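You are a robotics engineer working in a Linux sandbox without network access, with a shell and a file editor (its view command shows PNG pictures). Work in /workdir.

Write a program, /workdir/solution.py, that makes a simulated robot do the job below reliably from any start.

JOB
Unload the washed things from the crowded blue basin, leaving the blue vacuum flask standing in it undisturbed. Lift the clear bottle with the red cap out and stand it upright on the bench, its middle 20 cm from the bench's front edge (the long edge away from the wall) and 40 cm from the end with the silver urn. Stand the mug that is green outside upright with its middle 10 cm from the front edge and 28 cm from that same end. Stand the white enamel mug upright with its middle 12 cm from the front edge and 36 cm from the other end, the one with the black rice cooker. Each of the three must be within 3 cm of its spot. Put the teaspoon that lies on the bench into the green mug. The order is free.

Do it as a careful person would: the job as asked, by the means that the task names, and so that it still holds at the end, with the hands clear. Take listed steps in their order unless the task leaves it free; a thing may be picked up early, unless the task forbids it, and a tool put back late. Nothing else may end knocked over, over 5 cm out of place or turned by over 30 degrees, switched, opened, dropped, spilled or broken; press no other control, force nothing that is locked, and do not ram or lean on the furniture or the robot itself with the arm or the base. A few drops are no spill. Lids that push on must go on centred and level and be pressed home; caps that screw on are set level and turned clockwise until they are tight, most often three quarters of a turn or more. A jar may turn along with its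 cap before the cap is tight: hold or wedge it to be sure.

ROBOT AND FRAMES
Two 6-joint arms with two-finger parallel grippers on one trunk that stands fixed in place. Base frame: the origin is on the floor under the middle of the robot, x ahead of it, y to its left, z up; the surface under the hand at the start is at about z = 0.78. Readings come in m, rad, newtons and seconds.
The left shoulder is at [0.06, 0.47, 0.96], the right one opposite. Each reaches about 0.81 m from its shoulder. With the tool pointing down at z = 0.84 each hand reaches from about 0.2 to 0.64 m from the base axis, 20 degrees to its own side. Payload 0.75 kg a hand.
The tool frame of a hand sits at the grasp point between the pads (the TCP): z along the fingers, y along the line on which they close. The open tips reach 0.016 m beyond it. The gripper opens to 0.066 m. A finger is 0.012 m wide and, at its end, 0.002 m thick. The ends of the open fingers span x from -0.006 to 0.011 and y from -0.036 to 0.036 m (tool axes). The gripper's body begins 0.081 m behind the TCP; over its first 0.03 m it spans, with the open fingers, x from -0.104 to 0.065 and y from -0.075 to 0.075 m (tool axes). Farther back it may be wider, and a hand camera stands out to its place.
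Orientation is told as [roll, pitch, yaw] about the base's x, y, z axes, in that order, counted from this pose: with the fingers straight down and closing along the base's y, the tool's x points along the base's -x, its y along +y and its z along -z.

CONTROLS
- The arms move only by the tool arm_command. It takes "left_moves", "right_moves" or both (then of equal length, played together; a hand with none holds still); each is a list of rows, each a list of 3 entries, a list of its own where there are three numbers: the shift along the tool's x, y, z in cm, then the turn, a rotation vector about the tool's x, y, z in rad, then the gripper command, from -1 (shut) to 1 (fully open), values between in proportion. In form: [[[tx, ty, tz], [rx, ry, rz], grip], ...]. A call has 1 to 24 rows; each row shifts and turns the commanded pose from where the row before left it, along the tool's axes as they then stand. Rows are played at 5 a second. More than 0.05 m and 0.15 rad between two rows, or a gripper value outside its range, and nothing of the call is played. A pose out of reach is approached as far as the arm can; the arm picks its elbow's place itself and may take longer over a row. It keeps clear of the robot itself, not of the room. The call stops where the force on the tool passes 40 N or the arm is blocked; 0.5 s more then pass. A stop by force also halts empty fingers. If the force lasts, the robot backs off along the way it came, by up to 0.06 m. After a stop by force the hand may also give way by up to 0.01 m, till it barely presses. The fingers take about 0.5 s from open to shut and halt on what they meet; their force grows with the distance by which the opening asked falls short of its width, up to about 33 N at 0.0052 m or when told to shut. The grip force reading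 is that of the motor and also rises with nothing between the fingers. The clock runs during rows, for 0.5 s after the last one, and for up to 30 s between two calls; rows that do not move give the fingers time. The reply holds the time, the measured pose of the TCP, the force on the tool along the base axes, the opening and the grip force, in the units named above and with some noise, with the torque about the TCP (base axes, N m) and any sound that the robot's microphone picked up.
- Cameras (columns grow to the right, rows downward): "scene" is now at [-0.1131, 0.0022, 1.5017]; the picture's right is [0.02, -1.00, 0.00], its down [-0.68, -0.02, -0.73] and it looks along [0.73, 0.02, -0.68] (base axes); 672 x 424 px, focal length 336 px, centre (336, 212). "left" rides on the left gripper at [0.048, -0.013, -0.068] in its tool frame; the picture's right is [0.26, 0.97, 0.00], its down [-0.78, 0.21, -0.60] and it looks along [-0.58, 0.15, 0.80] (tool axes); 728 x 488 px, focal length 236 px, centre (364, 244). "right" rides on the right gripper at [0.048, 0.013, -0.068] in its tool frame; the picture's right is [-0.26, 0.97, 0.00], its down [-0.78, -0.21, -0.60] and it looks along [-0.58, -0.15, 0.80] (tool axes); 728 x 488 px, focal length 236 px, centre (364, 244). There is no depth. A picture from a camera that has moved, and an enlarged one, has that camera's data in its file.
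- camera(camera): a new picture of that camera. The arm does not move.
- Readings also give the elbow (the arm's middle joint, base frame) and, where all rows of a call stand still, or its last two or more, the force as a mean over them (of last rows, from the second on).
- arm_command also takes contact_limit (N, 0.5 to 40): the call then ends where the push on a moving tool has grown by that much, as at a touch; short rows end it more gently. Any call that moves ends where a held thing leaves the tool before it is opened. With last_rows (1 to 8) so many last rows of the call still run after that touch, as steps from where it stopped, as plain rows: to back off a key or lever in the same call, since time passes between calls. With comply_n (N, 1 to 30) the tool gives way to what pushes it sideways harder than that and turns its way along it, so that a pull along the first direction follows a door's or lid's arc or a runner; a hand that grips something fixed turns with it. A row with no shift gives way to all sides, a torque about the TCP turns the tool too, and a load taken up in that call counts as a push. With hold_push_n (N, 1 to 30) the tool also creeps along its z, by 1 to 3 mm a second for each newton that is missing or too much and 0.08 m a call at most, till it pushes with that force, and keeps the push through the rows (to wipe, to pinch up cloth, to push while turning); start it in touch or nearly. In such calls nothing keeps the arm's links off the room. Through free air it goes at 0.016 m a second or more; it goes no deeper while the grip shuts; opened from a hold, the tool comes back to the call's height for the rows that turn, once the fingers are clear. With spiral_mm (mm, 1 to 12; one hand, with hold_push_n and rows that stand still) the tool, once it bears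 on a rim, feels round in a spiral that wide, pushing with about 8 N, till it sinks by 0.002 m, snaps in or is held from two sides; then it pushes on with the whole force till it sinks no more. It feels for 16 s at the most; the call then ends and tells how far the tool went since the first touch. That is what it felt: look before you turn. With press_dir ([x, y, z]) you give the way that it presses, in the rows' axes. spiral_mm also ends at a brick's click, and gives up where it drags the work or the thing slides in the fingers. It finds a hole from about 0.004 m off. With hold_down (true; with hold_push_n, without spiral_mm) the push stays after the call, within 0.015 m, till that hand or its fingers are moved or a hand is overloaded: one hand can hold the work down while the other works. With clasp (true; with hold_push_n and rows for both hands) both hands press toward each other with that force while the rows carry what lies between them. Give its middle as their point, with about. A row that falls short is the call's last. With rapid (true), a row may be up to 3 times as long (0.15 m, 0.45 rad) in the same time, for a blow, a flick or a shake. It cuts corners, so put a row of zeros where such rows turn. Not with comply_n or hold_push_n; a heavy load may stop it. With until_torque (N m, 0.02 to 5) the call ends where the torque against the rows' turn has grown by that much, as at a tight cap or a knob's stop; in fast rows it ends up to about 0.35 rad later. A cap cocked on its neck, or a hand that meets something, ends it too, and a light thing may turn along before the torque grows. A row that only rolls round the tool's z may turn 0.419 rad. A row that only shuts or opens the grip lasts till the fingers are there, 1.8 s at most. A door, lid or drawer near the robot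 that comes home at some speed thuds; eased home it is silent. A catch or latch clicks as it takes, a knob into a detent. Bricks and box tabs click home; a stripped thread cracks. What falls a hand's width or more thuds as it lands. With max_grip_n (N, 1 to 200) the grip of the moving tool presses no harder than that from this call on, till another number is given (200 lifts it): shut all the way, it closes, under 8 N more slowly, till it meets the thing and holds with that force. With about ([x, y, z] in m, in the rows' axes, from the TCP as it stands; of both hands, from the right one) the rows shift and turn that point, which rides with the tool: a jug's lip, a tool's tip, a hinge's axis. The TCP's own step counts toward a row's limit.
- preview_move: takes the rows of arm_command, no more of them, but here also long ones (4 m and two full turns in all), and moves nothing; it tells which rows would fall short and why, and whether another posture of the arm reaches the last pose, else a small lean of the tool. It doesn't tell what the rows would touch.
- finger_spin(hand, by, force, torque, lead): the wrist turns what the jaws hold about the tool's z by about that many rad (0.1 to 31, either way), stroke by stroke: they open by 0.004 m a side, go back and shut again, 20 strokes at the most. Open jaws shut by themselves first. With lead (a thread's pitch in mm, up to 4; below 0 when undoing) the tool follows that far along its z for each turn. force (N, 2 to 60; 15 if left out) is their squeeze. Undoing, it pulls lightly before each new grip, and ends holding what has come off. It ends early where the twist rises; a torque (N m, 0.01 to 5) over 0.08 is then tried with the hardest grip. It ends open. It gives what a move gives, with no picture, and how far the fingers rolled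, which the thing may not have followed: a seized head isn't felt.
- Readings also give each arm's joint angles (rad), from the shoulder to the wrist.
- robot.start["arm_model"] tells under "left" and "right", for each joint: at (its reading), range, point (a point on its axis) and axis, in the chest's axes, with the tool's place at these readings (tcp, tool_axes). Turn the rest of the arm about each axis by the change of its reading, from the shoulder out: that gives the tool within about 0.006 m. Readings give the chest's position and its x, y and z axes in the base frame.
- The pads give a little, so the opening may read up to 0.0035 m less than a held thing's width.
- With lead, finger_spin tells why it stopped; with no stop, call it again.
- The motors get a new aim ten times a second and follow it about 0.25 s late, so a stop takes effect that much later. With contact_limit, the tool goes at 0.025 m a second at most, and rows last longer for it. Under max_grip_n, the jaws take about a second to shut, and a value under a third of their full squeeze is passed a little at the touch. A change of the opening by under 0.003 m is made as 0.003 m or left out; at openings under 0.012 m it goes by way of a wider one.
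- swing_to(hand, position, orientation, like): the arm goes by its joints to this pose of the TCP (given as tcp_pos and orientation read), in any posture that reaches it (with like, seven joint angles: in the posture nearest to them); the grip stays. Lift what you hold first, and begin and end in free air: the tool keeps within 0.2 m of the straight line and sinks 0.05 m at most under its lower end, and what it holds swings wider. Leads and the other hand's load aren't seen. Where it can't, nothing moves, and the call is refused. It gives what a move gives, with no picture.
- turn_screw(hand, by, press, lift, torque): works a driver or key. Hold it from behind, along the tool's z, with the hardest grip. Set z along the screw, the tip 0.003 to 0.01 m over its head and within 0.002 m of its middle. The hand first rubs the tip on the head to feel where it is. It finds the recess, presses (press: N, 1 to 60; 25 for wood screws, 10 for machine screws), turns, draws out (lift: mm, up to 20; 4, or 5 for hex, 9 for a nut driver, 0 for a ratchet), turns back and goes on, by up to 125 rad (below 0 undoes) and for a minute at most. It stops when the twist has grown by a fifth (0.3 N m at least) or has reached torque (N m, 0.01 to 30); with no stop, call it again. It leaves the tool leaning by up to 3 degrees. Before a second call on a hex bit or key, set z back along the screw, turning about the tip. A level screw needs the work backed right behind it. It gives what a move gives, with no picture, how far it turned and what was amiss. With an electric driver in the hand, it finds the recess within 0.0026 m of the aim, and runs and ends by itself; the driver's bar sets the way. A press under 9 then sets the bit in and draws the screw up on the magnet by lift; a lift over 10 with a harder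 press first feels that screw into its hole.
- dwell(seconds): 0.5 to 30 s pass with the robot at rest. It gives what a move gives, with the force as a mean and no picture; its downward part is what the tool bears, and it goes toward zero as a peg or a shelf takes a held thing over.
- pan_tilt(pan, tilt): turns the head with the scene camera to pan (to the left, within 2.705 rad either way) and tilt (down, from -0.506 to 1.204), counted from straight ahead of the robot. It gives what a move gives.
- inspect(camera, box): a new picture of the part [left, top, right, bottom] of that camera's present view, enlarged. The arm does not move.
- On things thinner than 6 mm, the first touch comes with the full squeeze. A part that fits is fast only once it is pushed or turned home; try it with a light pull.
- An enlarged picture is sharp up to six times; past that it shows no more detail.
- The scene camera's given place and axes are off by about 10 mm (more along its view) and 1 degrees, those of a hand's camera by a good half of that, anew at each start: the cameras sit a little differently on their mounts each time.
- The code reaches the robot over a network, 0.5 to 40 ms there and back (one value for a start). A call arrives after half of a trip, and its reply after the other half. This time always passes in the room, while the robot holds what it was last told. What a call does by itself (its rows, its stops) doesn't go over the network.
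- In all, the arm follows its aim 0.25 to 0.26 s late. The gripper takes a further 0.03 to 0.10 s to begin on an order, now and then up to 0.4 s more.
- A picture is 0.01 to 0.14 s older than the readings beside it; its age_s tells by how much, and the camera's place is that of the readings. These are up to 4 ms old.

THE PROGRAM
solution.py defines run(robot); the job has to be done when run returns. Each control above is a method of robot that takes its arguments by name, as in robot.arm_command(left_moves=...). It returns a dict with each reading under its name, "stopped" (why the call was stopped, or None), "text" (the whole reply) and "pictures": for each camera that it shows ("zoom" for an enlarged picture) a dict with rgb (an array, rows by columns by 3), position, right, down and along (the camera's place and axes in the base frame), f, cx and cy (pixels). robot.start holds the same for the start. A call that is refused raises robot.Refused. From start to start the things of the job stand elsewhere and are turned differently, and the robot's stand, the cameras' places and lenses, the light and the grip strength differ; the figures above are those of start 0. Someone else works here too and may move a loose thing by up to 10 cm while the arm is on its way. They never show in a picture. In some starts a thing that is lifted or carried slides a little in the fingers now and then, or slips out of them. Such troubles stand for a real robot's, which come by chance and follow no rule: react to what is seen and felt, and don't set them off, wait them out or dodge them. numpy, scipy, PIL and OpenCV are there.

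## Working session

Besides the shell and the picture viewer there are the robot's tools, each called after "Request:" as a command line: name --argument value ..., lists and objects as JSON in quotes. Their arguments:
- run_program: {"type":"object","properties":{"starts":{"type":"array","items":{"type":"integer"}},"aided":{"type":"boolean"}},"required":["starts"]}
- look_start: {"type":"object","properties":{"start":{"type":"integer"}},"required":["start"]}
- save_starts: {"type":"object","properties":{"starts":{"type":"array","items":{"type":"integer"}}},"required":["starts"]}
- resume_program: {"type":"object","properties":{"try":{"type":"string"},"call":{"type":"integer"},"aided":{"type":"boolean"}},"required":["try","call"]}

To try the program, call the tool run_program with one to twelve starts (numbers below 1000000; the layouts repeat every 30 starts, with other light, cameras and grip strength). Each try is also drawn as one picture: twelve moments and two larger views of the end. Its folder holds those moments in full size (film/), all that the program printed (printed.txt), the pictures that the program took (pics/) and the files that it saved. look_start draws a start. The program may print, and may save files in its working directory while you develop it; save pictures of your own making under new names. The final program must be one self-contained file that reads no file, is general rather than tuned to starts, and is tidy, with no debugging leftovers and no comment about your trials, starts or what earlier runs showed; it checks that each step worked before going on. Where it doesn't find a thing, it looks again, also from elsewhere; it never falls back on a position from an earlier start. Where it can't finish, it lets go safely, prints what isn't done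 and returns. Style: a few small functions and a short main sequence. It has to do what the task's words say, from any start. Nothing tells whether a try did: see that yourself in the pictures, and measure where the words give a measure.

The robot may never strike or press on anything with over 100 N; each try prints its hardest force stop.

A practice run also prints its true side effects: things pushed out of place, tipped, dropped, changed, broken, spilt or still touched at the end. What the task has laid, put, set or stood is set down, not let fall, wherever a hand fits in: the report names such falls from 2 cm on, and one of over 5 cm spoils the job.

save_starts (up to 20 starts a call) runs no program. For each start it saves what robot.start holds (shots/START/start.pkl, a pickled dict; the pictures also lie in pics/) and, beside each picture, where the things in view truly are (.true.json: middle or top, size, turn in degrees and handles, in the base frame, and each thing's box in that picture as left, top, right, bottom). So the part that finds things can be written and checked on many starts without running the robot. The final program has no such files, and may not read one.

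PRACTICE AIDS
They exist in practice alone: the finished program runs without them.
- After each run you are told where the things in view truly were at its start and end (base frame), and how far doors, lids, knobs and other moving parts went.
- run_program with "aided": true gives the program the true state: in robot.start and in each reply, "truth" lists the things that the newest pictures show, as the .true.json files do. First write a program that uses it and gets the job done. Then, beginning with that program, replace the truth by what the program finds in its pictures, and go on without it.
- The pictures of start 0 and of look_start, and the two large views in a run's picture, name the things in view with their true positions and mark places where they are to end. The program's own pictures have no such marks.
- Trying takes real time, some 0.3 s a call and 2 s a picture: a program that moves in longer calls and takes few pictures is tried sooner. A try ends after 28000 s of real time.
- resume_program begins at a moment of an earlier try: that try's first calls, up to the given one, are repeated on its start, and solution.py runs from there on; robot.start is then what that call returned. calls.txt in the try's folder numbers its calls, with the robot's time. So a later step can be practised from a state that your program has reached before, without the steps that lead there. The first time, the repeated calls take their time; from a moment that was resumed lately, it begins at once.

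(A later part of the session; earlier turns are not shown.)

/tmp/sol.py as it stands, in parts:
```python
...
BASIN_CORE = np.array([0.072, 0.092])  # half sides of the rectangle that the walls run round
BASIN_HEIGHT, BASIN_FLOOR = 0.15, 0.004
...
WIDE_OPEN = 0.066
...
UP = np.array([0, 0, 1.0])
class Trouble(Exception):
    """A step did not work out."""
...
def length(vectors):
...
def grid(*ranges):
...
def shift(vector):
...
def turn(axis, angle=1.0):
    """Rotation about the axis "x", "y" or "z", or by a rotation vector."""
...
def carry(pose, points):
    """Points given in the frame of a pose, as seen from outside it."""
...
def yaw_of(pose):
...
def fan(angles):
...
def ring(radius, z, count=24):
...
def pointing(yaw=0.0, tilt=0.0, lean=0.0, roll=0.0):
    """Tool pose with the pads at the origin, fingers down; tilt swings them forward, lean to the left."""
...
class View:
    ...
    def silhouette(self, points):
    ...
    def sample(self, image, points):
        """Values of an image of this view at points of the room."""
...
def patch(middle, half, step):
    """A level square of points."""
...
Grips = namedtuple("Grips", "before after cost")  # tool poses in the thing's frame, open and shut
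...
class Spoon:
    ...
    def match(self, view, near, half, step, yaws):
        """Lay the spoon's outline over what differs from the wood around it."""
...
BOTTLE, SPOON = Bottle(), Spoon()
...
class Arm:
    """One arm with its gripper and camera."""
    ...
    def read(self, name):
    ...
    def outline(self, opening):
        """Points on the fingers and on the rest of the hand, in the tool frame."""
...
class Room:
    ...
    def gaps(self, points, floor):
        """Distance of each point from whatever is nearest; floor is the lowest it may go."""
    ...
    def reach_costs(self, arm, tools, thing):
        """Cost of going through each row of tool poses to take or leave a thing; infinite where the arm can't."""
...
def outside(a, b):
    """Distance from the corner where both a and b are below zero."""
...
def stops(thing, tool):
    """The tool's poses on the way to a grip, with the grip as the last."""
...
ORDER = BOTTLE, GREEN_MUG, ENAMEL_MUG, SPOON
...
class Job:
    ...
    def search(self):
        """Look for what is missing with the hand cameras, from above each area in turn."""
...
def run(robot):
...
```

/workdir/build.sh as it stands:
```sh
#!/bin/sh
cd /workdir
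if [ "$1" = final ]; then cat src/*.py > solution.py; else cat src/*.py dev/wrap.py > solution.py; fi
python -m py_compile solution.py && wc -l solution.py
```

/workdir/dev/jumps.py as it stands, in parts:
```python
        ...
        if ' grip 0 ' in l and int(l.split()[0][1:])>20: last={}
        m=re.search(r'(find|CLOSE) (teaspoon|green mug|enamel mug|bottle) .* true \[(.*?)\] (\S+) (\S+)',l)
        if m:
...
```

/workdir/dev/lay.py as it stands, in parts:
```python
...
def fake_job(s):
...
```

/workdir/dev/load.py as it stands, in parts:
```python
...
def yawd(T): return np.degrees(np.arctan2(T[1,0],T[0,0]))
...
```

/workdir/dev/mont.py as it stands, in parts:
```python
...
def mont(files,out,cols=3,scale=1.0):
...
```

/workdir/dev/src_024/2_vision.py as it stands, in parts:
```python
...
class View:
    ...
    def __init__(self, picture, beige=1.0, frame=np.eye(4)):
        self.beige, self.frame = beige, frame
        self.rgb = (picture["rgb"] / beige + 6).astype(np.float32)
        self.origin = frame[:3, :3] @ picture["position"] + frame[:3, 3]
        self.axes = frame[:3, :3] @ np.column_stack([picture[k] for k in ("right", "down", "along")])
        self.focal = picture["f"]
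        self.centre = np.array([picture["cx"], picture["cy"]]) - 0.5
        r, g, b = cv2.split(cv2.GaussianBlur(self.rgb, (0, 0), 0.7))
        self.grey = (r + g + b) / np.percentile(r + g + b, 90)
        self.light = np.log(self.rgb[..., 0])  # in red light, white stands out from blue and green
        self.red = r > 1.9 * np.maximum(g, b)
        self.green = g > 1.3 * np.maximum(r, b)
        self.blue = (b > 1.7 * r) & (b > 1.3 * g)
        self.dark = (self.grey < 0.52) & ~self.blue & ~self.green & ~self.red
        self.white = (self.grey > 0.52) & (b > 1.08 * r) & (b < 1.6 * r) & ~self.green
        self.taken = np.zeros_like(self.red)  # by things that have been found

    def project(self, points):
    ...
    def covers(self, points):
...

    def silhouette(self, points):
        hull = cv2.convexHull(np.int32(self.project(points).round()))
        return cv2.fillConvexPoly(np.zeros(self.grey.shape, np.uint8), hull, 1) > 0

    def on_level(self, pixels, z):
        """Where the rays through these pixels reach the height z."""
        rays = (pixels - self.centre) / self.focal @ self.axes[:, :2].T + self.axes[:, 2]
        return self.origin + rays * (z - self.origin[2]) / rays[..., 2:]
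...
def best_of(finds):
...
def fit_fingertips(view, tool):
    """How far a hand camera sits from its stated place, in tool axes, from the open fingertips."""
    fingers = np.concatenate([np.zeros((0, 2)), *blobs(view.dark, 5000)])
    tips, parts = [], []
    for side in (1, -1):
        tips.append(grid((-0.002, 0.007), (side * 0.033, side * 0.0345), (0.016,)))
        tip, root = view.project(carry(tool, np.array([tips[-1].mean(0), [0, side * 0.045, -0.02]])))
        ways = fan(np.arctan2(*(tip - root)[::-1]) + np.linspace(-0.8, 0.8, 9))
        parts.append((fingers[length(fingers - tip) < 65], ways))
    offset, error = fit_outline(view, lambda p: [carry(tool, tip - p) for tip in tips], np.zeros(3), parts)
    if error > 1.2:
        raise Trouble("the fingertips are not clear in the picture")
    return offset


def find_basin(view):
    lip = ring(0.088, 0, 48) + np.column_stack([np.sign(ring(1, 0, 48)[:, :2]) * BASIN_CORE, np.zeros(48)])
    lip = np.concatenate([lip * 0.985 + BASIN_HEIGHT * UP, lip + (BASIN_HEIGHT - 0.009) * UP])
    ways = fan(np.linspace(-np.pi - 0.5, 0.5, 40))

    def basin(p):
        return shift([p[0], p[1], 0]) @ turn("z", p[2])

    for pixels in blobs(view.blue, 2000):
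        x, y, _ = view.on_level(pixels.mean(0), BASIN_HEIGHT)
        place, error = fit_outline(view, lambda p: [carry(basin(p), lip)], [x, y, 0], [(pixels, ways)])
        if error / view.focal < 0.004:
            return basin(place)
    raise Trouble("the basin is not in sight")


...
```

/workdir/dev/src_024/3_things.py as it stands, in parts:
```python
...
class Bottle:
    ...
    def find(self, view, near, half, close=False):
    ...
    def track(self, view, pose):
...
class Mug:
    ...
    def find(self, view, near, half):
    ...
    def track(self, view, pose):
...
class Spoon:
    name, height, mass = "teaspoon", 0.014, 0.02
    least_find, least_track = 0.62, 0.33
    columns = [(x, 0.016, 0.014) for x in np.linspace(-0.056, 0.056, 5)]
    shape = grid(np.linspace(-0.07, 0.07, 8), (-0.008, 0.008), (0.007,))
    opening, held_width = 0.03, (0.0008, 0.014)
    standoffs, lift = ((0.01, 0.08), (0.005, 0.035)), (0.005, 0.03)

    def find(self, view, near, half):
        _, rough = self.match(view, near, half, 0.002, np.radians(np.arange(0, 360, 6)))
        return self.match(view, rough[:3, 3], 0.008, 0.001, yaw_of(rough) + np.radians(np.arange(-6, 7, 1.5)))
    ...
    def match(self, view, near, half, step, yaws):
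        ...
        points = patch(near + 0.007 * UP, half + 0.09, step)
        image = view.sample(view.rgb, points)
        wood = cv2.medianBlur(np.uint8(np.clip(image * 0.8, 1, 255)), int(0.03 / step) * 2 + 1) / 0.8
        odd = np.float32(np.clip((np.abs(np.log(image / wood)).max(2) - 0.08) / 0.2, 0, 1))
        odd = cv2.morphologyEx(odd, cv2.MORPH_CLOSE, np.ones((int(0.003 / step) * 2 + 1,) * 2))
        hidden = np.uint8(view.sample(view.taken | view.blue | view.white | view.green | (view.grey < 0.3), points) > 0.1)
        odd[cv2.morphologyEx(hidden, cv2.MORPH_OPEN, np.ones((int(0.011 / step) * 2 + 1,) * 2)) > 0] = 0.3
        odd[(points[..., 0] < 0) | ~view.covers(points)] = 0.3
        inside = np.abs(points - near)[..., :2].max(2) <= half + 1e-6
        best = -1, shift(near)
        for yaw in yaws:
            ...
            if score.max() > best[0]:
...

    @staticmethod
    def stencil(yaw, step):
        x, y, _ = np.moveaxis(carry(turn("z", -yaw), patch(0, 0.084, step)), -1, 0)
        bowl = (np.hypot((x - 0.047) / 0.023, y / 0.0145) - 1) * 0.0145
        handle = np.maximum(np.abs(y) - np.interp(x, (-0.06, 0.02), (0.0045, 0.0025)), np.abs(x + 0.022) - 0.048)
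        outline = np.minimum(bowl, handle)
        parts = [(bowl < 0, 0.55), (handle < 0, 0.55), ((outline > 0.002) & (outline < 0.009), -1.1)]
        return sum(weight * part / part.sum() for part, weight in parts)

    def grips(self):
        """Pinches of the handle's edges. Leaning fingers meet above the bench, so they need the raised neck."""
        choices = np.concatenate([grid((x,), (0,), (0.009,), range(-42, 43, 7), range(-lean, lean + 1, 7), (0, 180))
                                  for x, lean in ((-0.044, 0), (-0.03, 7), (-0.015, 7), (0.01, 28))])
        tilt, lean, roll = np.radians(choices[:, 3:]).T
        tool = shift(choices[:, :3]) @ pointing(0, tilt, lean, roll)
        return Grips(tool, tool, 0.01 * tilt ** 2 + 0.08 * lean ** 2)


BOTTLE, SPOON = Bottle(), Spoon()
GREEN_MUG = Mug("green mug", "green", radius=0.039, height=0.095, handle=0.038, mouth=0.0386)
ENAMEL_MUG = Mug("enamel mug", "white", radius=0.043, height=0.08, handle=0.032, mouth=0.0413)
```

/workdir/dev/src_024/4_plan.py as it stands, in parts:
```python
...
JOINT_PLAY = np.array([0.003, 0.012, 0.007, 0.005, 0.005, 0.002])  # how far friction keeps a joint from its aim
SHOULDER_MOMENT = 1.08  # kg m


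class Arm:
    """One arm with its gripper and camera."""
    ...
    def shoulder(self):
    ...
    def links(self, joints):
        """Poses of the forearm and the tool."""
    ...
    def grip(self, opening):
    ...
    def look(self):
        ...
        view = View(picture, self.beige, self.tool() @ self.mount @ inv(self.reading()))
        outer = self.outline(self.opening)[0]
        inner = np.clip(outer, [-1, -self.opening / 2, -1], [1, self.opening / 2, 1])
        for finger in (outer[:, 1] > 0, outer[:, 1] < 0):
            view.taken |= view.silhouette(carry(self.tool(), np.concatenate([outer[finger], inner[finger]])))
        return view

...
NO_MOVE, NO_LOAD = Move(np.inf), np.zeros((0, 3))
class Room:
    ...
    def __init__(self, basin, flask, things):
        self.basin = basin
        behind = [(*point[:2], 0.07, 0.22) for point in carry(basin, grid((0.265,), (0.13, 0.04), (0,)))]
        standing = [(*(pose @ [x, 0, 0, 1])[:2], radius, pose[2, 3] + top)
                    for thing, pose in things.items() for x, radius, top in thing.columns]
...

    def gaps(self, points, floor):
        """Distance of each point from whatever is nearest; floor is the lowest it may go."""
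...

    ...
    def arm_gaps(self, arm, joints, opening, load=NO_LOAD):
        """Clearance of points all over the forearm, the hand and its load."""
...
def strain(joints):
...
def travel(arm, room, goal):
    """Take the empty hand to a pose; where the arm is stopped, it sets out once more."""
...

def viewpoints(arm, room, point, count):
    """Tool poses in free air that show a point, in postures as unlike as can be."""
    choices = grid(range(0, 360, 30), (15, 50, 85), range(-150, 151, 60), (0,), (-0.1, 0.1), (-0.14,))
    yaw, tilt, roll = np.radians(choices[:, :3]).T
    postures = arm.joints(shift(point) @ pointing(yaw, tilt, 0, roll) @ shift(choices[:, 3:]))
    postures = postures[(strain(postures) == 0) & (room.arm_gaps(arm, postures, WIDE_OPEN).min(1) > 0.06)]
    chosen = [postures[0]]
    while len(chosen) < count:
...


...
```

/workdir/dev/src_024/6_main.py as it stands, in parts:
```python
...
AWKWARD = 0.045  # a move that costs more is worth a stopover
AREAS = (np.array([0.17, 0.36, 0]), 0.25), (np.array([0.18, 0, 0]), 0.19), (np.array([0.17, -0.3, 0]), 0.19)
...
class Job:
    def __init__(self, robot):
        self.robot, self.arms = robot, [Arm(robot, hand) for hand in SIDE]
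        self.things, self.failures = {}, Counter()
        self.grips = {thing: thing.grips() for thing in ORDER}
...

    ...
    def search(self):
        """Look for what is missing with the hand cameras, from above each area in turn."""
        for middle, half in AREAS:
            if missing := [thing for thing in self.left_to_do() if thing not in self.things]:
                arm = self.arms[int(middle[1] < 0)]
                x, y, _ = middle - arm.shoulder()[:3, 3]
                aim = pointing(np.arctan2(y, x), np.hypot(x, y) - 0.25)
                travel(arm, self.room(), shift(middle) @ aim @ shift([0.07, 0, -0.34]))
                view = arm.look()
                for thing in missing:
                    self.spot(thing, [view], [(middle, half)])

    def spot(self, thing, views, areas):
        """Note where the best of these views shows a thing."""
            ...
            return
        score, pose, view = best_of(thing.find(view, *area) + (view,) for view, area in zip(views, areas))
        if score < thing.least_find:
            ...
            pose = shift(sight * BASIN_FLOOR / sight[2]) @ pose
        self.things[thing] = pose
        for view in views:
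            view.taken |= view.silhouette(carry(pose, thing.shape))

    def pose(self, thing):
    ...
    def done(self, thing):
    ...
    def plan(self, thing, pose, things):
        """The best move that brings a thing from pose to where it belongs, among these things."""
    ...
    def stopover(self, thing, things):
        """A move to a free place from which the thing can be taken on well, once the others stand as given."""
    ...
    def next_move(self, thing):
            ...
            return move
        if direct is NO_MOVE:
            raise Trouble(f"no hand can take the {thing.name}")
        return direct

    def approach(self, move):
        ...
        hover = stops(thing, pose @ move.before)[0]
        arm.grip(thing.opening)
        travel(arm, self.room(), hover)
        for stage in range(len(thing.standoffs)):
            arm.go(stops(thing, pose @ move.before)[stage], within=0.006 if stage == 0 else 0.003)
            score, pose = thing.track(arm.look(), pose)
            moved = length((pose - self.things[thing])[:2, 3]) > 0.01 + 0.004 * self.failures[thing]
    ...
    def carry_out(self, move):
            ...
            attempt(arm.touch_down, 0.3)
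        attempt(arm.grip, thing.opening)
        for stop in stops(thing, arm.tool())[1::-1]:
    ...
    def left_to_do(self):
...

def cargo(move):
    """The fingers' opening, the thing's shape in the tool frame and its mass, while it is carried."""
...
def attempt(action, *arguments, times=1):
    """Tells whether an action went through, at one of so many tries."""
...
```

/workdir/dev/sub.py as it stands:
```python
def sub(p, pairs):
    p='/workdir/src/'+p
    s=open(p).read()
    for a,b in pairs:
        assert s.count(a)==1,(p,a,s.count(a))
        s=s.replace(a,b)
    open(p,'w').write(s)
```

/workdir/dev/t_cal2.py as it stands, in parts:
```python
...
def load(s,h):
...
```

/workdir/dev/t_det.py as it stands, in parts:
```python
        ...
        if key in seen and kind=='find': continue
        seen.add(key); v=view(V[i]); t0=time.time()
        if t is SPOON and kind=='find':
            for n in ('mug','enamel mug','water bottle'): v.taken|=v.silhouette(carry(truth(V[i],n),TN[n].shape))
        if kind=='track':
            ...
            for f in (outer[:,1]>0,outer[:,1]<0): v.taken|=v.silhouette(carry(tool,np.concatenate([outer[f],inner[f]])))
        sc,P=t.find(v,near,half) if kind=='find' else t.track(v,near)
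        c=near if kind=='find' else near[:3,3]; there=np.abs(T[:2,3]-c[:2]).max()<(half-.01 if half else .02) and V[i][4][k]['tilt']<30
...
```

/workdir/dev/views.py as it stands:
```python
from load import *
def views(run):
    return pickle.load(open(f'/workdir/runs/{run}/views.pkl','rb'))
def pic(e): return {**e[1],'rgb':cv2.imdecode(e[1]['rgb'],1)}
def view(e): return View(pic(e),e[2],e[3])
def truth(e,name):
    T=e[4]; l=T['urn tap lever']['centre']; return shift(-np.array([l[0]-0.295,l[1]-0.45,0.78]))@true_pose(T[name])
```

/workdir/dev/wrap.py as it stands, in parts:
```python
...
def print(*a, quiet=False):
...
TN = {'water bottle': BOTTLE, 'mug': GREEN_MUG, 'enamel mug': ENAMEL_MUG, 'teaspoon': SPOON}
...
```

```bash
cd /workdir/dev && cat > mcl.py <<'E'
from lay import *
NM={t.name:t for t in ORDER}
def cases(n=25,seed=0,least=.012):
    rng=np.random.default_rng(seed); jobs={}
    for s,kind,th in pickle.load(open('scen.pkl','rb')):
        job=jobs.get(s) or jobs.setdefault(s,fake_job(s)); k=0
        while k<n:
            job.things={NM[a]:p for a,p in th.items()}; P=job.things[SPOON]
            P=shift(rng.uniform(.05,.10)*np.append(fan(rng.uniform(0,2*np.pi)),0))@P@turn('z',rng.normal()*.1)
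            pts=carry(P,SPOON.shape*[1,1.5,1]); room=job.room(SPOON)
            if pts[:,0].min()<0 or pts[:,1].max()>.65 or room.gaps(pts,-1).min()<least or outside(*(np.abs(inv(job.basin)@P)[:2,3]-BASIN_CORE))<.046: continue
            k+=1; job.things[SPOON]=P
            yield s,kind,job,room,P
def pick(job,room,P,G,thing=SPOON):
    return min((room.reach_costs(a,stops(thing,P@G.before),thing)+G.cost).min() for a in job.arms)
E
cat > mc1.py <<'E'
from mcl import *
import collections,copy
def mk(rows,tilts,skews=(0,)):
    c=np.concatenate([grid((x,),(0,),(0.009,),tilts,range(-l,l+1,7),(0,180),skews) for x,l in rows])
    t,l,r,k=np.radians(c[:,3:]).T; T=shift(c[:,:3])@pointing(k,t,l,r); return Grips(T,T,0*t)
base=((-0.044,0),(-0.03,7),(-0.015,7),(0.01,28))
def tip(xs,tilts):
    c=grid(xs,(0,),(0.009,),range(0,360,20),tilts,(0,180)); y,t,r=np.radians(c[:,3:]).T; T=shift(c[:,:3])@pointing(y,t,0,r); return Grips(T,T,0*t)
shut=copy.copy(SPOON); shut.opening=0
V={'now':(mk(base,range(-42,43,7)),SPOON),'tilt63':(mk(base,(-63,-56,-49,49,56,63)),SPOON),'lean49':(mk(((.01,49),),range(-42,43,14)),SPOON),
 'end':(mk(((-.06,0),),range(-56,57,7)),SPOON),'bowl':(mk(((.047,7),),range(-56,57,7)),SPOON),'skew':(mk(base,range(-42,43,14),(-30,30)),SPOON),
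 'dragbowl':(tip((.047,),(15,30,45)),shut),'dragend':(tip((-.055,),(15,30,45)),shut),'dragmid':(tip((.01,),(15,30,45)),shut)}
R=collections.defaultdict(list); bad=[]
for s,kind,job,room,P in cases():
    c=pick(job,room,P,*V['now'])
    if c>.045:
        r=[pick(job,room,P,*v)<.045 for v in V.values()]; bad.append((s,kind,P[:2,3]-0,yawd(P),r))
    else: r=[True]*len(V)
    R[kind].append(r)
print(list(V))
for k,L in R.items():
    L=np.array(L); print(k,len(L),(1-L.mean(0)).round(3),'grips',(1-L[:,:6].any(1).mean()).round(3),'drags',(1-L[:,6:].any(1).mean()).round(3),'all',(1-L.any(1).mean()).round(3))
pickle.dump(bad,open('/tmp/bad.pkl','wb'))
E
time python mc1.py
```

```text
['now', 'tilt63', 'lean49', 'end', 'bowl', 'skew', 'dragbowl', 'dragend', 'dragmid']
B 300 [0.167 0.13  0.06  0.083 0.167 0.083 0.14  0.033 0.097] grips 0.023 drags 0.03 all 0.007
A 450 [0.104 0.1   0.    0.104 0.084 0.    0.    0.    0.   ] grips 0.0 drags 0.0 all 0.0
C 450 [0. 0. 0. 0. 0. 0. 0. 0. 0.] grips 0.0 drags 0.0 all 0.0
real	0m30.564s
user	0m30.357s
sys	0m0.354s
```

```bash
cd /workdir/dev && cat > spg.py <<'E'
import re,sys,glob,numpy as np,collections
R=collections.defaultdict(list)
for f in sorted(glob.glob('/workdir/runs/0*_start*/log.txt')):
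    if f.split('/')[3][:3]<sys.argv[1]: continue
    cur=None
    for l in open(f):
        m=re.search(r'MOVE (\w+).* grip \[(.*?)\] z\[(.*?)\] y\[(.*?)\]',l)
        if m:
            g,z,y=(np.array(m[k].split(),float) for k in (2,3,4))
            cur=(min((-60,-44,-30,-15,10),key=lambda x:abs(x-1000*(g[0]+.008*z[0]))),round(abs(np.degrees(np.arcsin(y[2])))/7)*7,round(np.degrees(np.arcsin(z[0])))) if m[1]=='teaspoon' else None
        m=re.search(r' grip 0 ([\d.e-]+) ',l)
        if m and cur: R[cur[:2]].append('%.1f(t%d)'%(float(m[1])*1000,cur[2])); cur=None
for k in sorted(R): print(k,' '.join(R[k]))
E
python spg.py 017; python crop.py 2>&1 | tail -3; cat crop.py
```

```text
(-44, 0) 7.0(t14) 7.3(t0) 7.2(t7) 7.6(t7) 6.8(t7) 0.0(t7) 8.0(t7) 7.0(t7) 8.0(t7) 7.2(t7) 7.6(t7) 7.1(t7) 7.1(t0) 0.0(t7) 7.9(t7) 8.2(t7) 8.2(t7) 7.2(t7) 7.0(t7) 6.9(t7) 7.3(t7) 8.0(t7) 7.3(t7) 8.2(t7) 8.0(t7) 8.0(t-7) 6.8(t14) 7.0(t7) 8.1(t-14) 7.3(t14) 7.2(t7) 7.8(t0) 7.1(t0) 7.4(t7) 7.2(t7) 8.1(t0) 0.0(t7) 8.1(t0) 7.3(t14) 7.5(t14) 7.2(t14) 7.0(t0) 7.0(t7)
(-30, 0) 0.0(t0) 6.7(t-42)
(-15, 0) 6.0(t0) 5.7(t-7)
(-15, 7) 5.4(t0) 5.7(t-42) 5.8(t-28)
(10, 0) 3.2(t0) 0.0(t0) 1.5(t-14) 4.3(t-14) 4.2(t-21) 0.0(t0) 4.0(t-21) 0.0(t0) 4.3(t0)
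(10, 7) 4.3(t14) 4.3(t-21) 4.2(t0) 1.2(t0)
(10, 14) 4.6(t-7) 4.2(t-35)
(10, 21) 1.9(t-7) 4.0(t0) 3.9(t21)
(10, 28) 4.1(t0)
    ims=[]; name=sys.argv[1].replace('_',' '); cols=int(sys.argv[2])
                 ~~~~~~~~^^^
IndexError: list index out of range
from views import *
ims=[]; name=sys.argv[1].replace('_',' '); cols=int(sys.argv[2])
for a in sys.argv[3:]:
    if 'start' in a: V=views(a); run=a; continue
    if not a.lstrip('-').isdigit(): name=a.replace('_',' '); continue
    e=V[int(a)]; v=view(e); P=v.project(truth(e,name)[:3,3]+grid((-.08,.08),(-.08,.08),(0,.15))); c=P.mean(0); h=np.ptp(P,axis=0).max()/2
    k=150/h; im=cv2.warpAffine(pic(e)['rgb'][...,::-1],np.array([[k,0,150-k*c[0]],[0,k,150-k*c[1]]]),(300,300),flags=cv2.INTER_CUBIC)
    cv2.putText(im,f'{run[9:]} v{a}',(5,20),0,0.6,(0,255,255),2); ims.append(im)
mont(ims,'/tmp/m.png',cols,1)
```

```bash
cd /workdir/dev && cat > oddv.py <<'E'
from views import *
ims=[]; cols=int(sys.argv[1]); f2=cv2.filter2D; keep={}
def spy(a,*r,**k): keep['odd']=a; return f2(a,*r,**k)
cv2.filter2D=spy
for a in sys.argv[2:]:
    if 'start' in a: V=views(a); run=a; continue
    e=V[int(a)]; v=view(e); T=truth(e,'teaspoon')
    for n in ('mug','enamel mug','water bottle'): v.taken|=v.silhouette(carry(truth(e,n),TN[n].shape))
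    sc,P=SPOON.match(v,T[:3,3],.008,.001,yaw_of(T)+np.radians(np.arange(-6,7,1.5)))
    im=np.uint8(np.clip(v.sample(v.rgb,patch(T[:3,3]+.007*UP,.098,.001)),0,255))[...,::-1].copy(); o=cv2.cvtColor(np.uint8(keep['odd']*255),cv2.COLOR_GRAY2BGR)
    cv2.putText(im,f'{run[9:]} v{a} {sc:.2f}',(5,15),0,0.5,(0,255,255),1); ims+=[im,o]
mont(ims,'/tmp/m.png',cols,1)
E
python oddv.py 6 025_start65 47 50 51 59 025_start92 47 50
```

```text
(no output)
```

View /tmp/m.png

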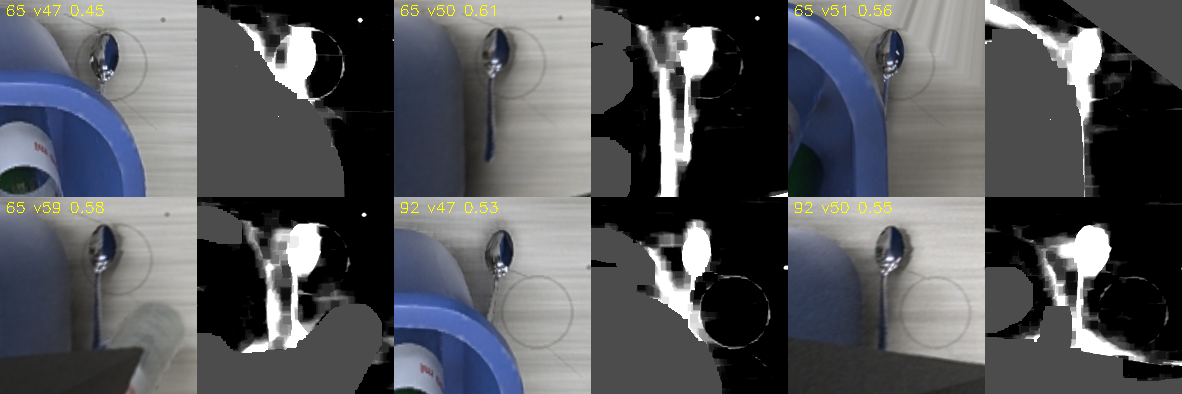

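```bash
cd /workdir/dev && python - <<'E'
from sub import sub
sub('2_vision.py',[
("""    def silhouette(self, points):
        hull = cv2.convexHull(np.int32(self.project(points).round()))
        return cv2.fillConvexPoly(np.zeros(self.grey.shape, np.uint8), hull, 1) > 0
""","""    def silhouette(self, points):
        mask = np.zeros(self.grey.shape, np.uint8)
        ahead = points[(points - self.origin) @ self.axes[:, 2] > 0.005]
        if len(ahead):
            cv2.fillConvexPoly(mask, cv2.convexHull(np.int32(self.project(ahead).round())), 1)
        return mask > 0
"""),
("""def find_basin(view):
    lip = ring(0.088, 0, 48) + np.column_stack([np.sign(ring(1, 0, 48)[:, :2]) * BASIN_CORE, np.zeros(48)])
    lip = np.concatenate([lip * 0.985 + BASIN_HEIGHT * UP, lip + (BASIN_HEIGHT - 0.009) * UP])
""","""def basin_ring(out, z):
    \"\"\"Points that run round the basin's core, so far out of it.\"\"\"
    return ring(out, z, 48) + np.sign(ring(1, 0, 48)) * [*BASIN_CORE, 0]


def find_basin(view):
    lip = np.concatenate([basin_ring(0.088, BASIN_HEIGHT) * [0.985, 0.985, 1], basin_ring(0.088, BASIN_HEIGHT - 0.009)])
"""),
])
sub('3_things.py',[
("""        image = view.sample(view.rgb, points)
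        wood = cv2.medianBlur(np.uint8(np.clip(image * 0.8, 1, 255)), int(0.03 / step) * 2 + 1) / 0.8
        odd = np.float32(np.clip((np.abs(np.log(image / wood)).max(2) - 0.08) / 0.2, 0, 1))
        odd = cv2.morphologyEx(odd, cv2.MORPH_CLOSE, np.ones((int(0.003 / step) * 2 + 1,) * 2))
        hidden = np.uint8(view.sample(view.taken | view.blue | view.white | view.green | (view.grey < 0.3), points) > 0.1)
        odd[cv2.morphologyEx(hidden, cv2.MORPH_OPEN, np.ones((int(0.011 / step) * 2 + 1,) * 2)) > 0] = 0.3
        odd[(points[..., 0] < 0) | ~view.covers(points)] = 0.3
""","""        odd = self.unlike_wood(view, points, step)
"""),
("""    @staticmethod
    def stencil(""","""    @staticmethod
    def unlike_wood(view, points, step):
        \"\"\"From 0 to 1, how each point of a patch stands out from the bench around it; a hidden one tells nothing.\"\"\"
        narrow, broad, wide = (int(half / step) * 2 + 1 for half in (0.003, 0.011, 0.03))
        other = np.uint8(view.sample(view.taken | view.blue | view.white | view.green | (view.grey < 0.3), points) > 0.1)
        other = cv2.morphologyEx(other, cv2.MORPH_OPEN, np.ones((broad, broad)))
        shown = ((other == 0) & (points[..., 0] > 0) & view.covers(points))[..., None]
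        image, blur = view.sample(view.rgb, points), (0.01 / step, 0.01 / step, 0)
        filled = np.where(shown, image, gaussian_filter(image * shown, blur) / gaussian_filter(shown + 1e-9, blur))
        wood = cv2.medianBlur(np.uint8(np.clip(filled * 0.8, 1, 255)), wide) / 0.8
        odd = np.float32(np.clip((np.abs(np.log(filled.clip(1) / wood)).max(2) - 0.08) / 0.2, 0, 1))
        return np.where(shown[..., 0], cv2.morphologyEx(odd, cv2.MORPH_CLOSE, np.ones((narrow, narrow))), 0.3)

    @staticmethod
    def stencil("""),
("""BOTTLE, SPOON = Bottle(), Spoon()
""","""BASIN_WALL = np.concatenate([basin_ring(0.05 + z / 6, z) for z in np.linspace(0, BASIN_HEIGHT, 11)])
BOTTLE, SPOON = Bottle(), Spoon()
"""),
])
E
cat >> views.py <<'E'
def masked(e):
    v=view(e)
    for n in ('mug','enamel mug','water bottle'): v.taken|=v.silhouette(carry(truth(e,n),TN[n].shape))
    v.taken|=v.silhouette(truth(e,'basin')[:3,3]+BASIN_WALL)
    tool,op=min(e[5],key=lambda a:length(a[0][:3,3]-v.origin))
    if length(tool[:3,3]-v.origin)<.12:
        a=Arm.__new__(Arm); a.hand='left'; outer=a.outline(op)[0]; inner=np.clip(outer,[-1,-op/2,-1],[1,op/2,1])
        for f in (outer[:,1]>0,outer[:,1]<0): v.taken|=v.silhouette(carry(tool,np.concatenate([outer[f],inner[f]])))
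    return v
E
python - <<'E'
import re
s=open('oddv.py').read()
s=s.replace("v=view(e); T","v=masked(e); T"); s=re.sub(r"    for n in \('mug'.*\n","",s); open('oddv.py','w').write(s)
s=open('t_det.py').read()
a=s.index("        if t is SPOON and kind=='find'"); b=s.index("        sc,P=t.find")
s=s[:a]+s[b:]; s=s.replace("v=view(V[i]); t0","v=masked(V[i]); t0"); open('t_det.py','w').write(s)
E
python oddv.py 6 025_start65 47 50 51 59 025_start92 47 50
```

```text
(no output)
```

View /tmp/m.png

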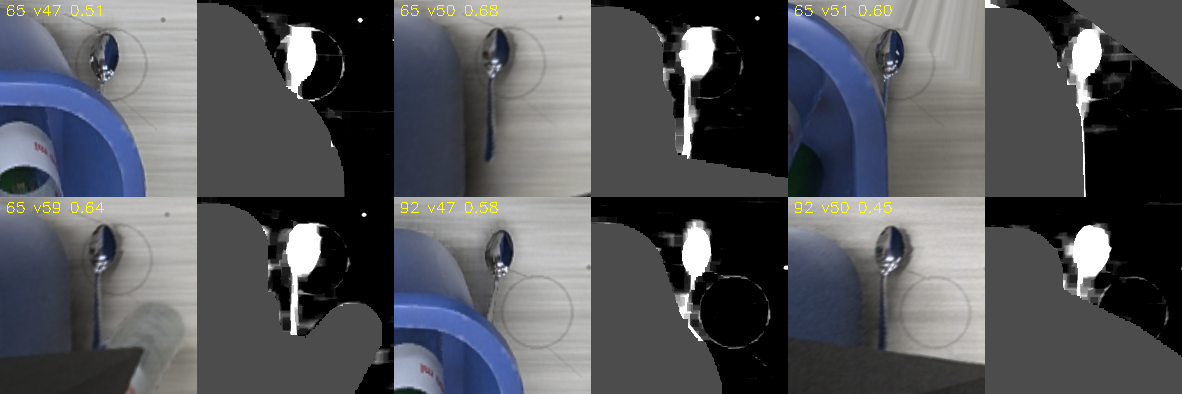

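```bash
cd /workdir/dev && cat > fing.py <<'E'
from views import *
ims=[]
F=eval(sys.argv[1])
for run,i in (('025_start92',50),('025_start92',0),('025_start65',1),('025_start65',46)):
    e=views(run)[i]; v=view(e); tool,op=min(e[5],key=lambda a:length(a[0][:3,3]-v.origin))
    im=np.uint8(255*(pic(e)['rgb'][...,::-1]/255.)**.6).copy()
    a=Arm.__new__(Arm); a.hand='left'; outer=a.outline(op)[0]; inner=np.clip(outer,[-1,-op/2,-1],[1,op/2,1])
    for s,f in ((1,outer[:,1]>0),(-1,outer[:,1]<0)):
        for col,pts in (((0,0,255),np.concatenate([outer[f],inner[f]])),((0,255,0),(np.array(F)+[0,op/2,0])*[1,s,1])):
            cv2.drawContours(im,cv2.findContours(np.uint8(v.silhouette(carry(tool,pts))),0,1)[0],-1,col,2)
    ims.append(im[100:])
mont(ims,'/tmp/m.png',2,.7)
E
python fing.py "[(-.003,0,.017),(.008,0,.017),(.008,.003,.017),(-.024,0,-.05),(.028,0,-.05),(.012,.03,-.03),(-.02,.05,-.06),(.015,.05,-.06)]"
```

```text
(no output)
```

View /tmp/m.png

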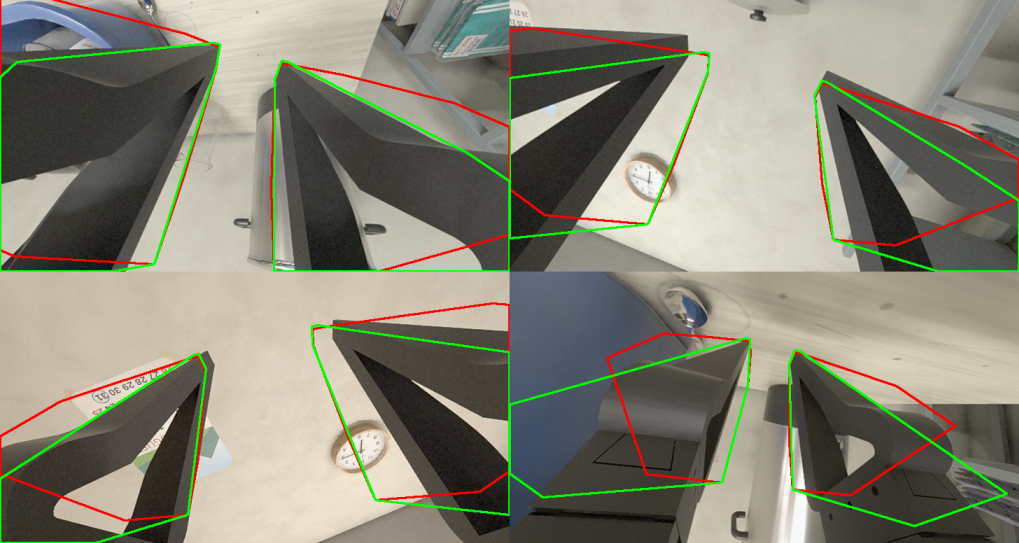

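```bash
cd /workdir/dev && python - <<'E'
from sub import sub
sub('2_vision.py',[
("        self.taken = np.zeros_like(self.red)  # by things that have been found\n","        self.taken = np.zeros_like(self.red)  # by the fingers and by things that have been found\n"),
])
sub('3_things.py',[
("""        choices = np.concatenate([grid((x,), (0,), (0.009,), range(-42, 43, 7), range(-lean, lean + 1, 7), (0, 180))
                                  for x, lean in ((-0.044, 0), (-0.03, 7), (-0.015, 7), (0.01, 28))])
""","""        choices = np.concatenate([grid((x,), (0,), (0.009,), range(-56, 57, 7), range(-lean, lean + 1, 7), (0, 180))
                                  for x, lean in ((-0.058, 0), (-0.044, 0), (-0.03, 7), (-0.015, 14), (0.01, 49))])
"""),
("""        return Grips(tool, tool, 0.01 * tilt ** 2 + 0.08 * lean ** 2)
""","""        return Grips(tool, tool, 0.01 * (tilt ** 2 + tilt ** 6) + 0.08 * lean ** 2 + 0.02 * (choices[:, 0] < -0.05))
"""),
])
sub('4_plan.py',[
("""SHOULDER_MOMENT = 1.08  # kg m
""","""SHOULDER_MOMENT = 1.08  # kg m
HAND_CAMERA = np.array([0.048, 0, -0.068])
FINGER = np.array([(-3, 0, 17), (8, 0, 17), (8, 3, 17), (17, 32, -35), (-24, 0, -50), (-20, 50, -60), (30, 0, -70), (20, 50, -70)]) / 1000
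"""),
("""        outer = self.outline(self.opening)[0]
        inner = np.clip(outer, [-1, -self.opening / 2, -1], [1, self.opening / 2, 1])
        for finger in (outer[:, 1] > 0, outer[:, 1] < 0):
            view.taken |= view.silhouette(carry(self.tool(), np.concatenate([outer[finger], inner[finger]])))
""","""        for side in (1, -1):
            view.taken |= view.silhouette(carry(self.tool(), (FINGER + [0, self.opening / 2, 0]) * [1, side, 1]))
"""),
("""        self.basin = basin
        behind""","""        self.basin = basin
        self.shapes = [carry(basin, BASIN_WALL)] + [carry(pose, thing.shape) for thing, pose in things.items()]
        behind"""),
("""    def gaps(self, points, floor):""","""    def masked(self, view):
        for shape in self.shapes:
            view.taken |= view.silhouette(shape)
        return view

    def gaps(self, points, floor):"""),
("""def viewpoints(arm, room, point, count):
    \"\"\"Tool poses in free air that show a point, in postures as unlike as can be.\"\"\"
    choices = grid(range(0, 360, 30), (15, 50, 85), range(-150, 151, 60), (0,), (-0.1, 0.1), (-0.14,))
    yaw, tilt, roll = np.radians(choices[:, :3]).T
    postures = arm.joints(shift(point) @ pointing(yaw, tilt, 0, roll) @ shift(choices[:, 3:]))
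    postures = postures[(strain(postures) == 0) & (room.arm_gaps(arm, postures, WIDE_OPEN).min(1) > 0.06)]
    chosen""","""def postures_round(arm, room, point, tilts, rolls, offsets, gap):
    \"\"\"Joint angles in free air for a tool that is aimed at a point from all round, then shifted along its own axes.\"\"\"
    yaw, tilt, roll = np.radians(grid(range(0, 360, 30), tilts, rolls)).T
    joints = arm.joints(shift(point) @ pointing(yaw, tilt, 0, roll)[:, None] @ shift(offsets)).reshape(-1, 6)
    free = (strain(joints) == 0) & (room.arm_gaps(arm, joints, WIDE_OPEN).min(1) > gap)
    if not free.any():
        raise Trouble(f"the {arm.hand} hand has no place to look from")
    return joints[free]


def overhead(arm, middle):
    \"\"\"A tool pose high up that shows the bench round a point.\"\"\"
    x, y, _ = middle - arm.shoulder()[:3, 3]
    return shift(middle) @ pointing(np.arctan2(y, x), np.hypot(x, y) - 0.25) @ shift([0.07, 0, -0.34])


def lookouts(arm, room, middle, half, count=4):
    \"\"\"Tool poses for looking into the nooks round a point; each shows the most of what the ones before did not.\"\"\"
    offsets = grid((0, 0.05, 0.1), (0,), (-0.18, -0.28))
    tools = arm.links(postures_round(arm, room, middle, (15, 30, 45), (0, 180), offsets, 0.03))[1]
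    points = patch(middle, half, 0.025).reshape(-1, 3)
    x, y, z = np.moveaxis(carry(inv(tools), points) - HAND_CAMERA, -1, 0)
    clear = room.gaps(np.linspace(points, carry(tools, HAND_CAMERA[None]), 25), -1).min(0) > 0.006
    worth = (clear & (np.abs(x / z + 0.15) < 0.3) & (np.abs(y) < z)) / z / (room.gaps(points, -1).clip(0) + 0.02)
    for _ in range(count):
        best = worth.sum(1).argmax()
        yield tools[best]
        worth[:, worth[best] > 0] /= 5


def viewpoints(arm, room, point, count):
    \"\"\"Tool poses that show a point, in postures as unlike as can be.\"\"\"
    offsets = grid((0,), (-0.1, 0.1), (-0.14,))
    postures = postures_round(arm, room, point, (15, 50, 85), range(-150, 151, 60), offsets, 0.06)
    chosen"""),
])
sub('6_main.py',[
("self.things, self.failures = {}, Counter()","self.things, self.last_seen, self.failures = {}, {}, Counter()"),
("""        \"\"\"Look for what is missing with the hand cameras, from above each area in turn.\"\"\"
        for middle, half in AREAS:
            if missing := [thing for thing in self.left_to_do() if thing not in self.things]:
                arm = self.arms[int(middle[1] < 0)]
                x, y, _ = middle - arm.shoulder()[:3, 3]
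                aim = pointing(np.arctan2(y, x), np.hypot(x, y) - 0.25)
                travel(arm, self.room(), shift(middle) @ aim @ shift([0.07, 0, -0.34]))
                view = arm.look()
                for thing in missing:
                    self.spot(thing, [view], [(middle, half)])
""","""        \"\"\"Look for what is missing with the hand cameras: from above each area, then all round where it last was.\"\"\"
        for middle, half in AREAS:
            arm = self.arms[int(middle[1] < 0)]
            self.look_from(arm, overhead(arm, middle), (middle, half))
        for middle in [self.last_seen[thing] for thing in self.missing() if thing in self.last_seen]:
            arm = self.arms[int(middle[1] < 0)]
            for tool in lookouts(arm, self.room(), middle, 0.13):
                self.look_from(arm, tool, (middle, 0.13))

    def look_from(self, arm, tool, area):
        if self.missing():
            travel(arm, self.room(), tool)
            view = arm.look()
            for thing in self.missing():
                self.spot(thing, [view], [area])

    def missing(self):
        return [thing for thing in self.left_to_do() if thing not in self.things]
"""),
("""best_of(thing.find(view, *area) + (view,) for view, area in zip(views, areas))""","""best_of(thing.find(self.room().masked(view), *area) + (view,) for view, area in zip(views, areas))"""),
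("""        self.things[thing] = pose
        for view in views:
            view.taken |= view.silhouette(carry(pose, thing.shape))
""","""        self.things[thing], self.last_seen[thing] = pose, pose[:3, 3] * [1, 1, 0]
"""),
("""        if direct is NO_MOVE:
""","""        if thing is SPOON and self.done(BOTTLE) and direct.cost > 3 * AWKWARD:
            others = {other: pose for other, pose in self.things.items() if other is not BOTTLE}
            if self.plan(SPOON, others[SPOON], others).cost < direct.cost - 2 * AWKWARD:
                direct = self.stopover(BOTTLE, self.things)
        if direct is NO_MOVE:
"""),
("        arm.grip(thing.opening)\n        travel","        arm.grip(opening_for(move))\n        travel"),
("thing.track(arm.look(), pose)","thing.track(self.room(thing).masked(arm.look()), pose)"),
("attempt(arm.grip, thing.opening)","attempt(arm.grip, opening_for(move))"),
("def cargo(move):","""def opening_for(move):
    \"\"\"Fingers that lean far open less, or they would meet above a thing that lies low.\"\"\"
    return min(move.thing.opening, move.thing.height / max(abs(move.before[2, 1]), 0.01))


def cargo(move):"""),
])
s=open('views.py').read()
a=s.index("        a=Arm.__new__"); b=s.index("    return v",a)
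s=s[:a]+"        for side in (1,-1): v.taken|=v.silhouette(carry(tool,(FINGER+[0,op/2,0])*[1,side,1]))\n"+s[b:]
open('views.py','w').write(s)
E
cat > mc2.py <<'E'
from mcl import *
import collections
R=collections.Counter(); C=[]
def sees(room,eye,P,tool=None):
    pts=carry(P,grid(np.linspace(-.07,.07,8),(-.014,.014),(0.005,)))
    ok=room.gaps(np.linspace(pts,eye,150),-1).min(0)>0.002
    if tool is not None:
        x,y,z=(carry(inv(tool),pts)-HAND_CAMERA).T; ok&=(x/z>-.45)&(x/z<.16)&(abs(y)<z)
    return ok.mean()
for s,kind,job,room,P in cases(12):
    arm=job.arms[0]; eye=carry(inv(arm.bench),np.array([[-.11,0,1.5]]))[0]
    if sees(room,eye,P)>.85: R[kind,'scene']+=1; continue
    last=[th['teaspoon'] for a,k,th in pickle.load(open('scen.pkl','rb')) if (a,k)==(s,kind)][0][:3,3]*[1,1,0]
    t0=time.time(); T=[overhead(arm,AREAS[0][0])]+list(lookouts(arm,room,last,.13)); dt=time.time()-t0
    v=np.array([sees(room,carry(t,HAND_CAMERA[None])[0],P,t) for t in T]); k=np.argmax(v>.85) if v.max()>.85 else 9
    R[kind,str(k)]+=1
    if k==9: C.append((s,kind,P[:2,3].round(2).tolist(),round(v.max(),2)))
print(sorted(R.items()),dt); print(C)
E
time python mc2.py; cd ..; ./build.sh
```

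```text
[(('A', '0'), 17), (('A', '1'), 11), (('A', 'scene'), 188), (('B', '0'), 30), (('B', '1'), 10), (('B', '2'), 1), (('B', '4'), 2), (('B', 'scene'), 101), (('C', '0'), 25), (('C', 'scene'), 191)] 0.07715654373168945
[]
1261 solution.py
real	0m10.344s
user	0m8.811s
sys	0m1.698s
```

```bash
cd /workdir/dev; time python t_det.py spoon ../runs/017_* ../runs/02[2345]_*
```

```text
teaspoon find edge 10 med 0.78 [(0.95, '7s63', 5), (0.95, '5s93', 48), (0.93, '7s70', 36), (0.92, '5s93', 17)]
teaspoon find false 436 med 0.45 [(0.54, '7s76', 37), (0.54, '7s76', 58), (0.54, '7s76', 63), (0.53, '7s76', 42)]
teaspoon find hit 208 med 0.92 [(0.5, '5s65', 56), (0.5, '5s65', 72), (0.51, '5s65', 47), (0.51, '5s65', 64)] d [-0.3 -0.5  1.2] [1.8 1.9 1.8] yaw 4 ('7s70', 40) t 0.32
teaspoon track MISS 5 med 0.81 [(0.89, '3s78', 84), (0.82, '3s78', 79), (0.81, '3s78', 83), (0.8, '7s86', 59)]
teaspoon track false 10 med 0.11 [(0.24, '5s93', 46), (0.21, '7s61', 75), (0.18, '7s63', 34), (0.15, '5s69', 67)]
teaspoon track hit 165 med 0.81 [(0.41, '3s84', 87), (0.44, '5s81', 46), (0.5, '3s79', 68), (0.5, '3s84', 46)] d [0.4 0.6 1.5] [2.8 3.5 2.4] yaw 8 ('7s75', 50) t 0.09
real	3m38.037s
user	3m37.453s
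sys	0m0.789s
```

```bash
cd /workdir/dev && python - <<'E'
from sub import sub
sub('3_things.py',[("least_find, least_track = 0.62, 0.33","least_find, least_track = 0.6, 0.35")])
E
cd .. && ./build.sh
```

```text
1261 solution.py
```

Request:
run_program --starts '[65,92]' --aided true

```text
start 65: the program ran to its end; ended at 506 s after 260 calls; force stops 0; side effects: none; picture: runs/026_start65/film.png
truly, at the start (base frame, m): water bottle middle [0.415, 0.059, 0.889], turned 180.0 degrees; tea bench top [0.585, -0.05, 0.78], turned -90.0 degrees; mug middle [0.515, 0.031, 0.831], turned -90.0 degrees; enamel mug middle [0.42, -0.081, 0.824], turned 90.0 degrees; teaspoon middle [0.36, 0.214, 0.787], turned 180.0 degrees; vacuum flask middle [0.525, -0.101, 0.91], turned 180.0 degrees; flask cup middle [0.525, -0.101, 1.016], turned 180.0 degrees; basin middle [0.47, -0.026, 0.855], turned -90.0 degrees; urn tap lever middle [0.57, 0.4, 0.953], turned to 0.0 degrees (shut 0.0, open 60.0)
truly, at the end (base frame, m): water bottle middle [0.476, 0.198, 0.885], turned -180.0 degrees; tea bench top [0.585, -0.05, 0.78], turned -90.0 degrees; mug middle [0.383, 0.312, 0.827], turned -73.0 degrees; enamel mug middle [0.397, -0.343, 0.82], turned -60.0 degrees; teaspoon middle [0.398, 0.342, 0.852], turned -134.0 degrees; vacuum flask middle [0.525, -0.101, 0.91], turned 180.0 degrees; urn lid middle [0.726, 0.4, 1.187], turned -90.0 degrees; urn tap lever middle [0.57, 0.4, 0.953], turned to 0.0 degrees (shut 0.0, open 60.0); rice cooker lid middle [0.698, -0.5, 0.995], turned -90.0 degrees
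truly, parts that move: urn tap lever turns from 0 (shut) to 60 (open) degrees: 0 at the start, 0 to 0 on the way, 0 at the end; urn heat dial turns from 180 (shut) to 0 (open) degrees: 180 at the start, 180 to 180 on the way, 180 at the end; rice cooker heat dial turns from 210 (shut) to 0 (open) degrees: 210 at the start, 210 to 210 on the way, 210 at the end

start 92: the program ran to its end; ended at 504 s after 258 calls; force stops 0; side effects: none; picture: runs/026_start92/film.png
truly, at the start (base frame, m): water bottle middle [0.438, -0.015, 0.889], turned 180.0 degrees; tea bench top [0.635, -0.1, 0.78], turned -90.0 degrees; mug middle [0.538, -0.043, 0.831], turned -90.0 degrees; enamel mug middle [0.443, -0.155, 0.824], turned 90.0 degrees; teaspoon middle [0.383, 0.14, 0.787], turned -180.0 degrees; vacuum flask middle [0.548, -0.175, 0.91], turned -180.0 degrees; flask cup middle [0.548, -0.175, 1.016], turned 180.0 degrees; basin middle [0.493, -0.1, 0.855], turned -90.0 degrees; urn tap lever middle [0.62, 0.35, 0.953], turned to 0.0 degrees (shut 0.0, open 60.0)
truly, at the end (base frame, m): water bottle middle [0.545, 0.149, 0.885], turned -150.0 degrees; tea bench top [0.635, -0.1, 0.78], turned -90.0 degrees; mug middle [0.433, 0.263, 0.827], turned -42.0 degrees; enamel mug middle [0.455, -0.387, 0.82], turned 0.0 degrees; teaspoon middle [0.431, 0.294, 0.851], turned -121.0 degrees; vacuum flask middle [0.548, -0.175, 0.91], turned 180.0 degrees; urn lid middle [0.776, 0.35, 1.187], turned -90.0 degrees; urn tap lever middle [0.62, 0.35, 0.953], turned to 0.0 degrees (shut 0.0, open 60.0); flask cup middle [0.548, -0.175, 1.016], turned -180.0 degrees
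truly, parts that move: urn tap lever turns from 0 (shut) to 60 (open) degrees: 0 at the start, 0 to 0 on the way, 0 at the end; urn heat dial turns from 180 (shut) to 0 (open) degrees: 180 at the start, 180 to 180 on the way, 180 at the end; rice cooker heat dial turns from 210 (shut) to 0 (open) degrees: 210 at the start, 210 to 210 on the way, 210 at the end
```

```bash
cd /workdir && sed -n '112,119p' runs/025_start65/calls.txt | cut -c1-80; sed -n '110,116p' runs/025_start92/calls.txt | cut -c1-80; grep -n "PUT enamel" runs/025_start{65,92}/log.txt; sed -n '227,236p' runs/025_start65/calls.txt | cut -c1-60
```

```text
112 281.5 s arm_command
113 281.5 s camera
114 283.6 s arm_command
115 289.9 s arm_command
116 291.9 s arm_command
117 291.9 s inspect
118 291.9 s inspect
119 291.9 s inspect
110 274.8 s arm_command
111 274.8 s camera
112 276.9 s arm_command
113 283.4 s arm_command
114 283.4 s inspect
115 283.5 s inspect
116 283.5 s inspect
runs/025_start65/log.txt:156:#226 PUT enamel mug
runs/025_start92/log.txt:168:#227 PUT enamel mug
227 502.1 s arm_command
228 503.9 s arm_command
229 505.6 s arm_command
230 511.3 s arm_command
231 511.3 s inspect
232 511.4 s inspect
233 511.4 s inspect
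234 517.6 s arm_command
235 517.6 s camera
236 522.1 s arm_command
```

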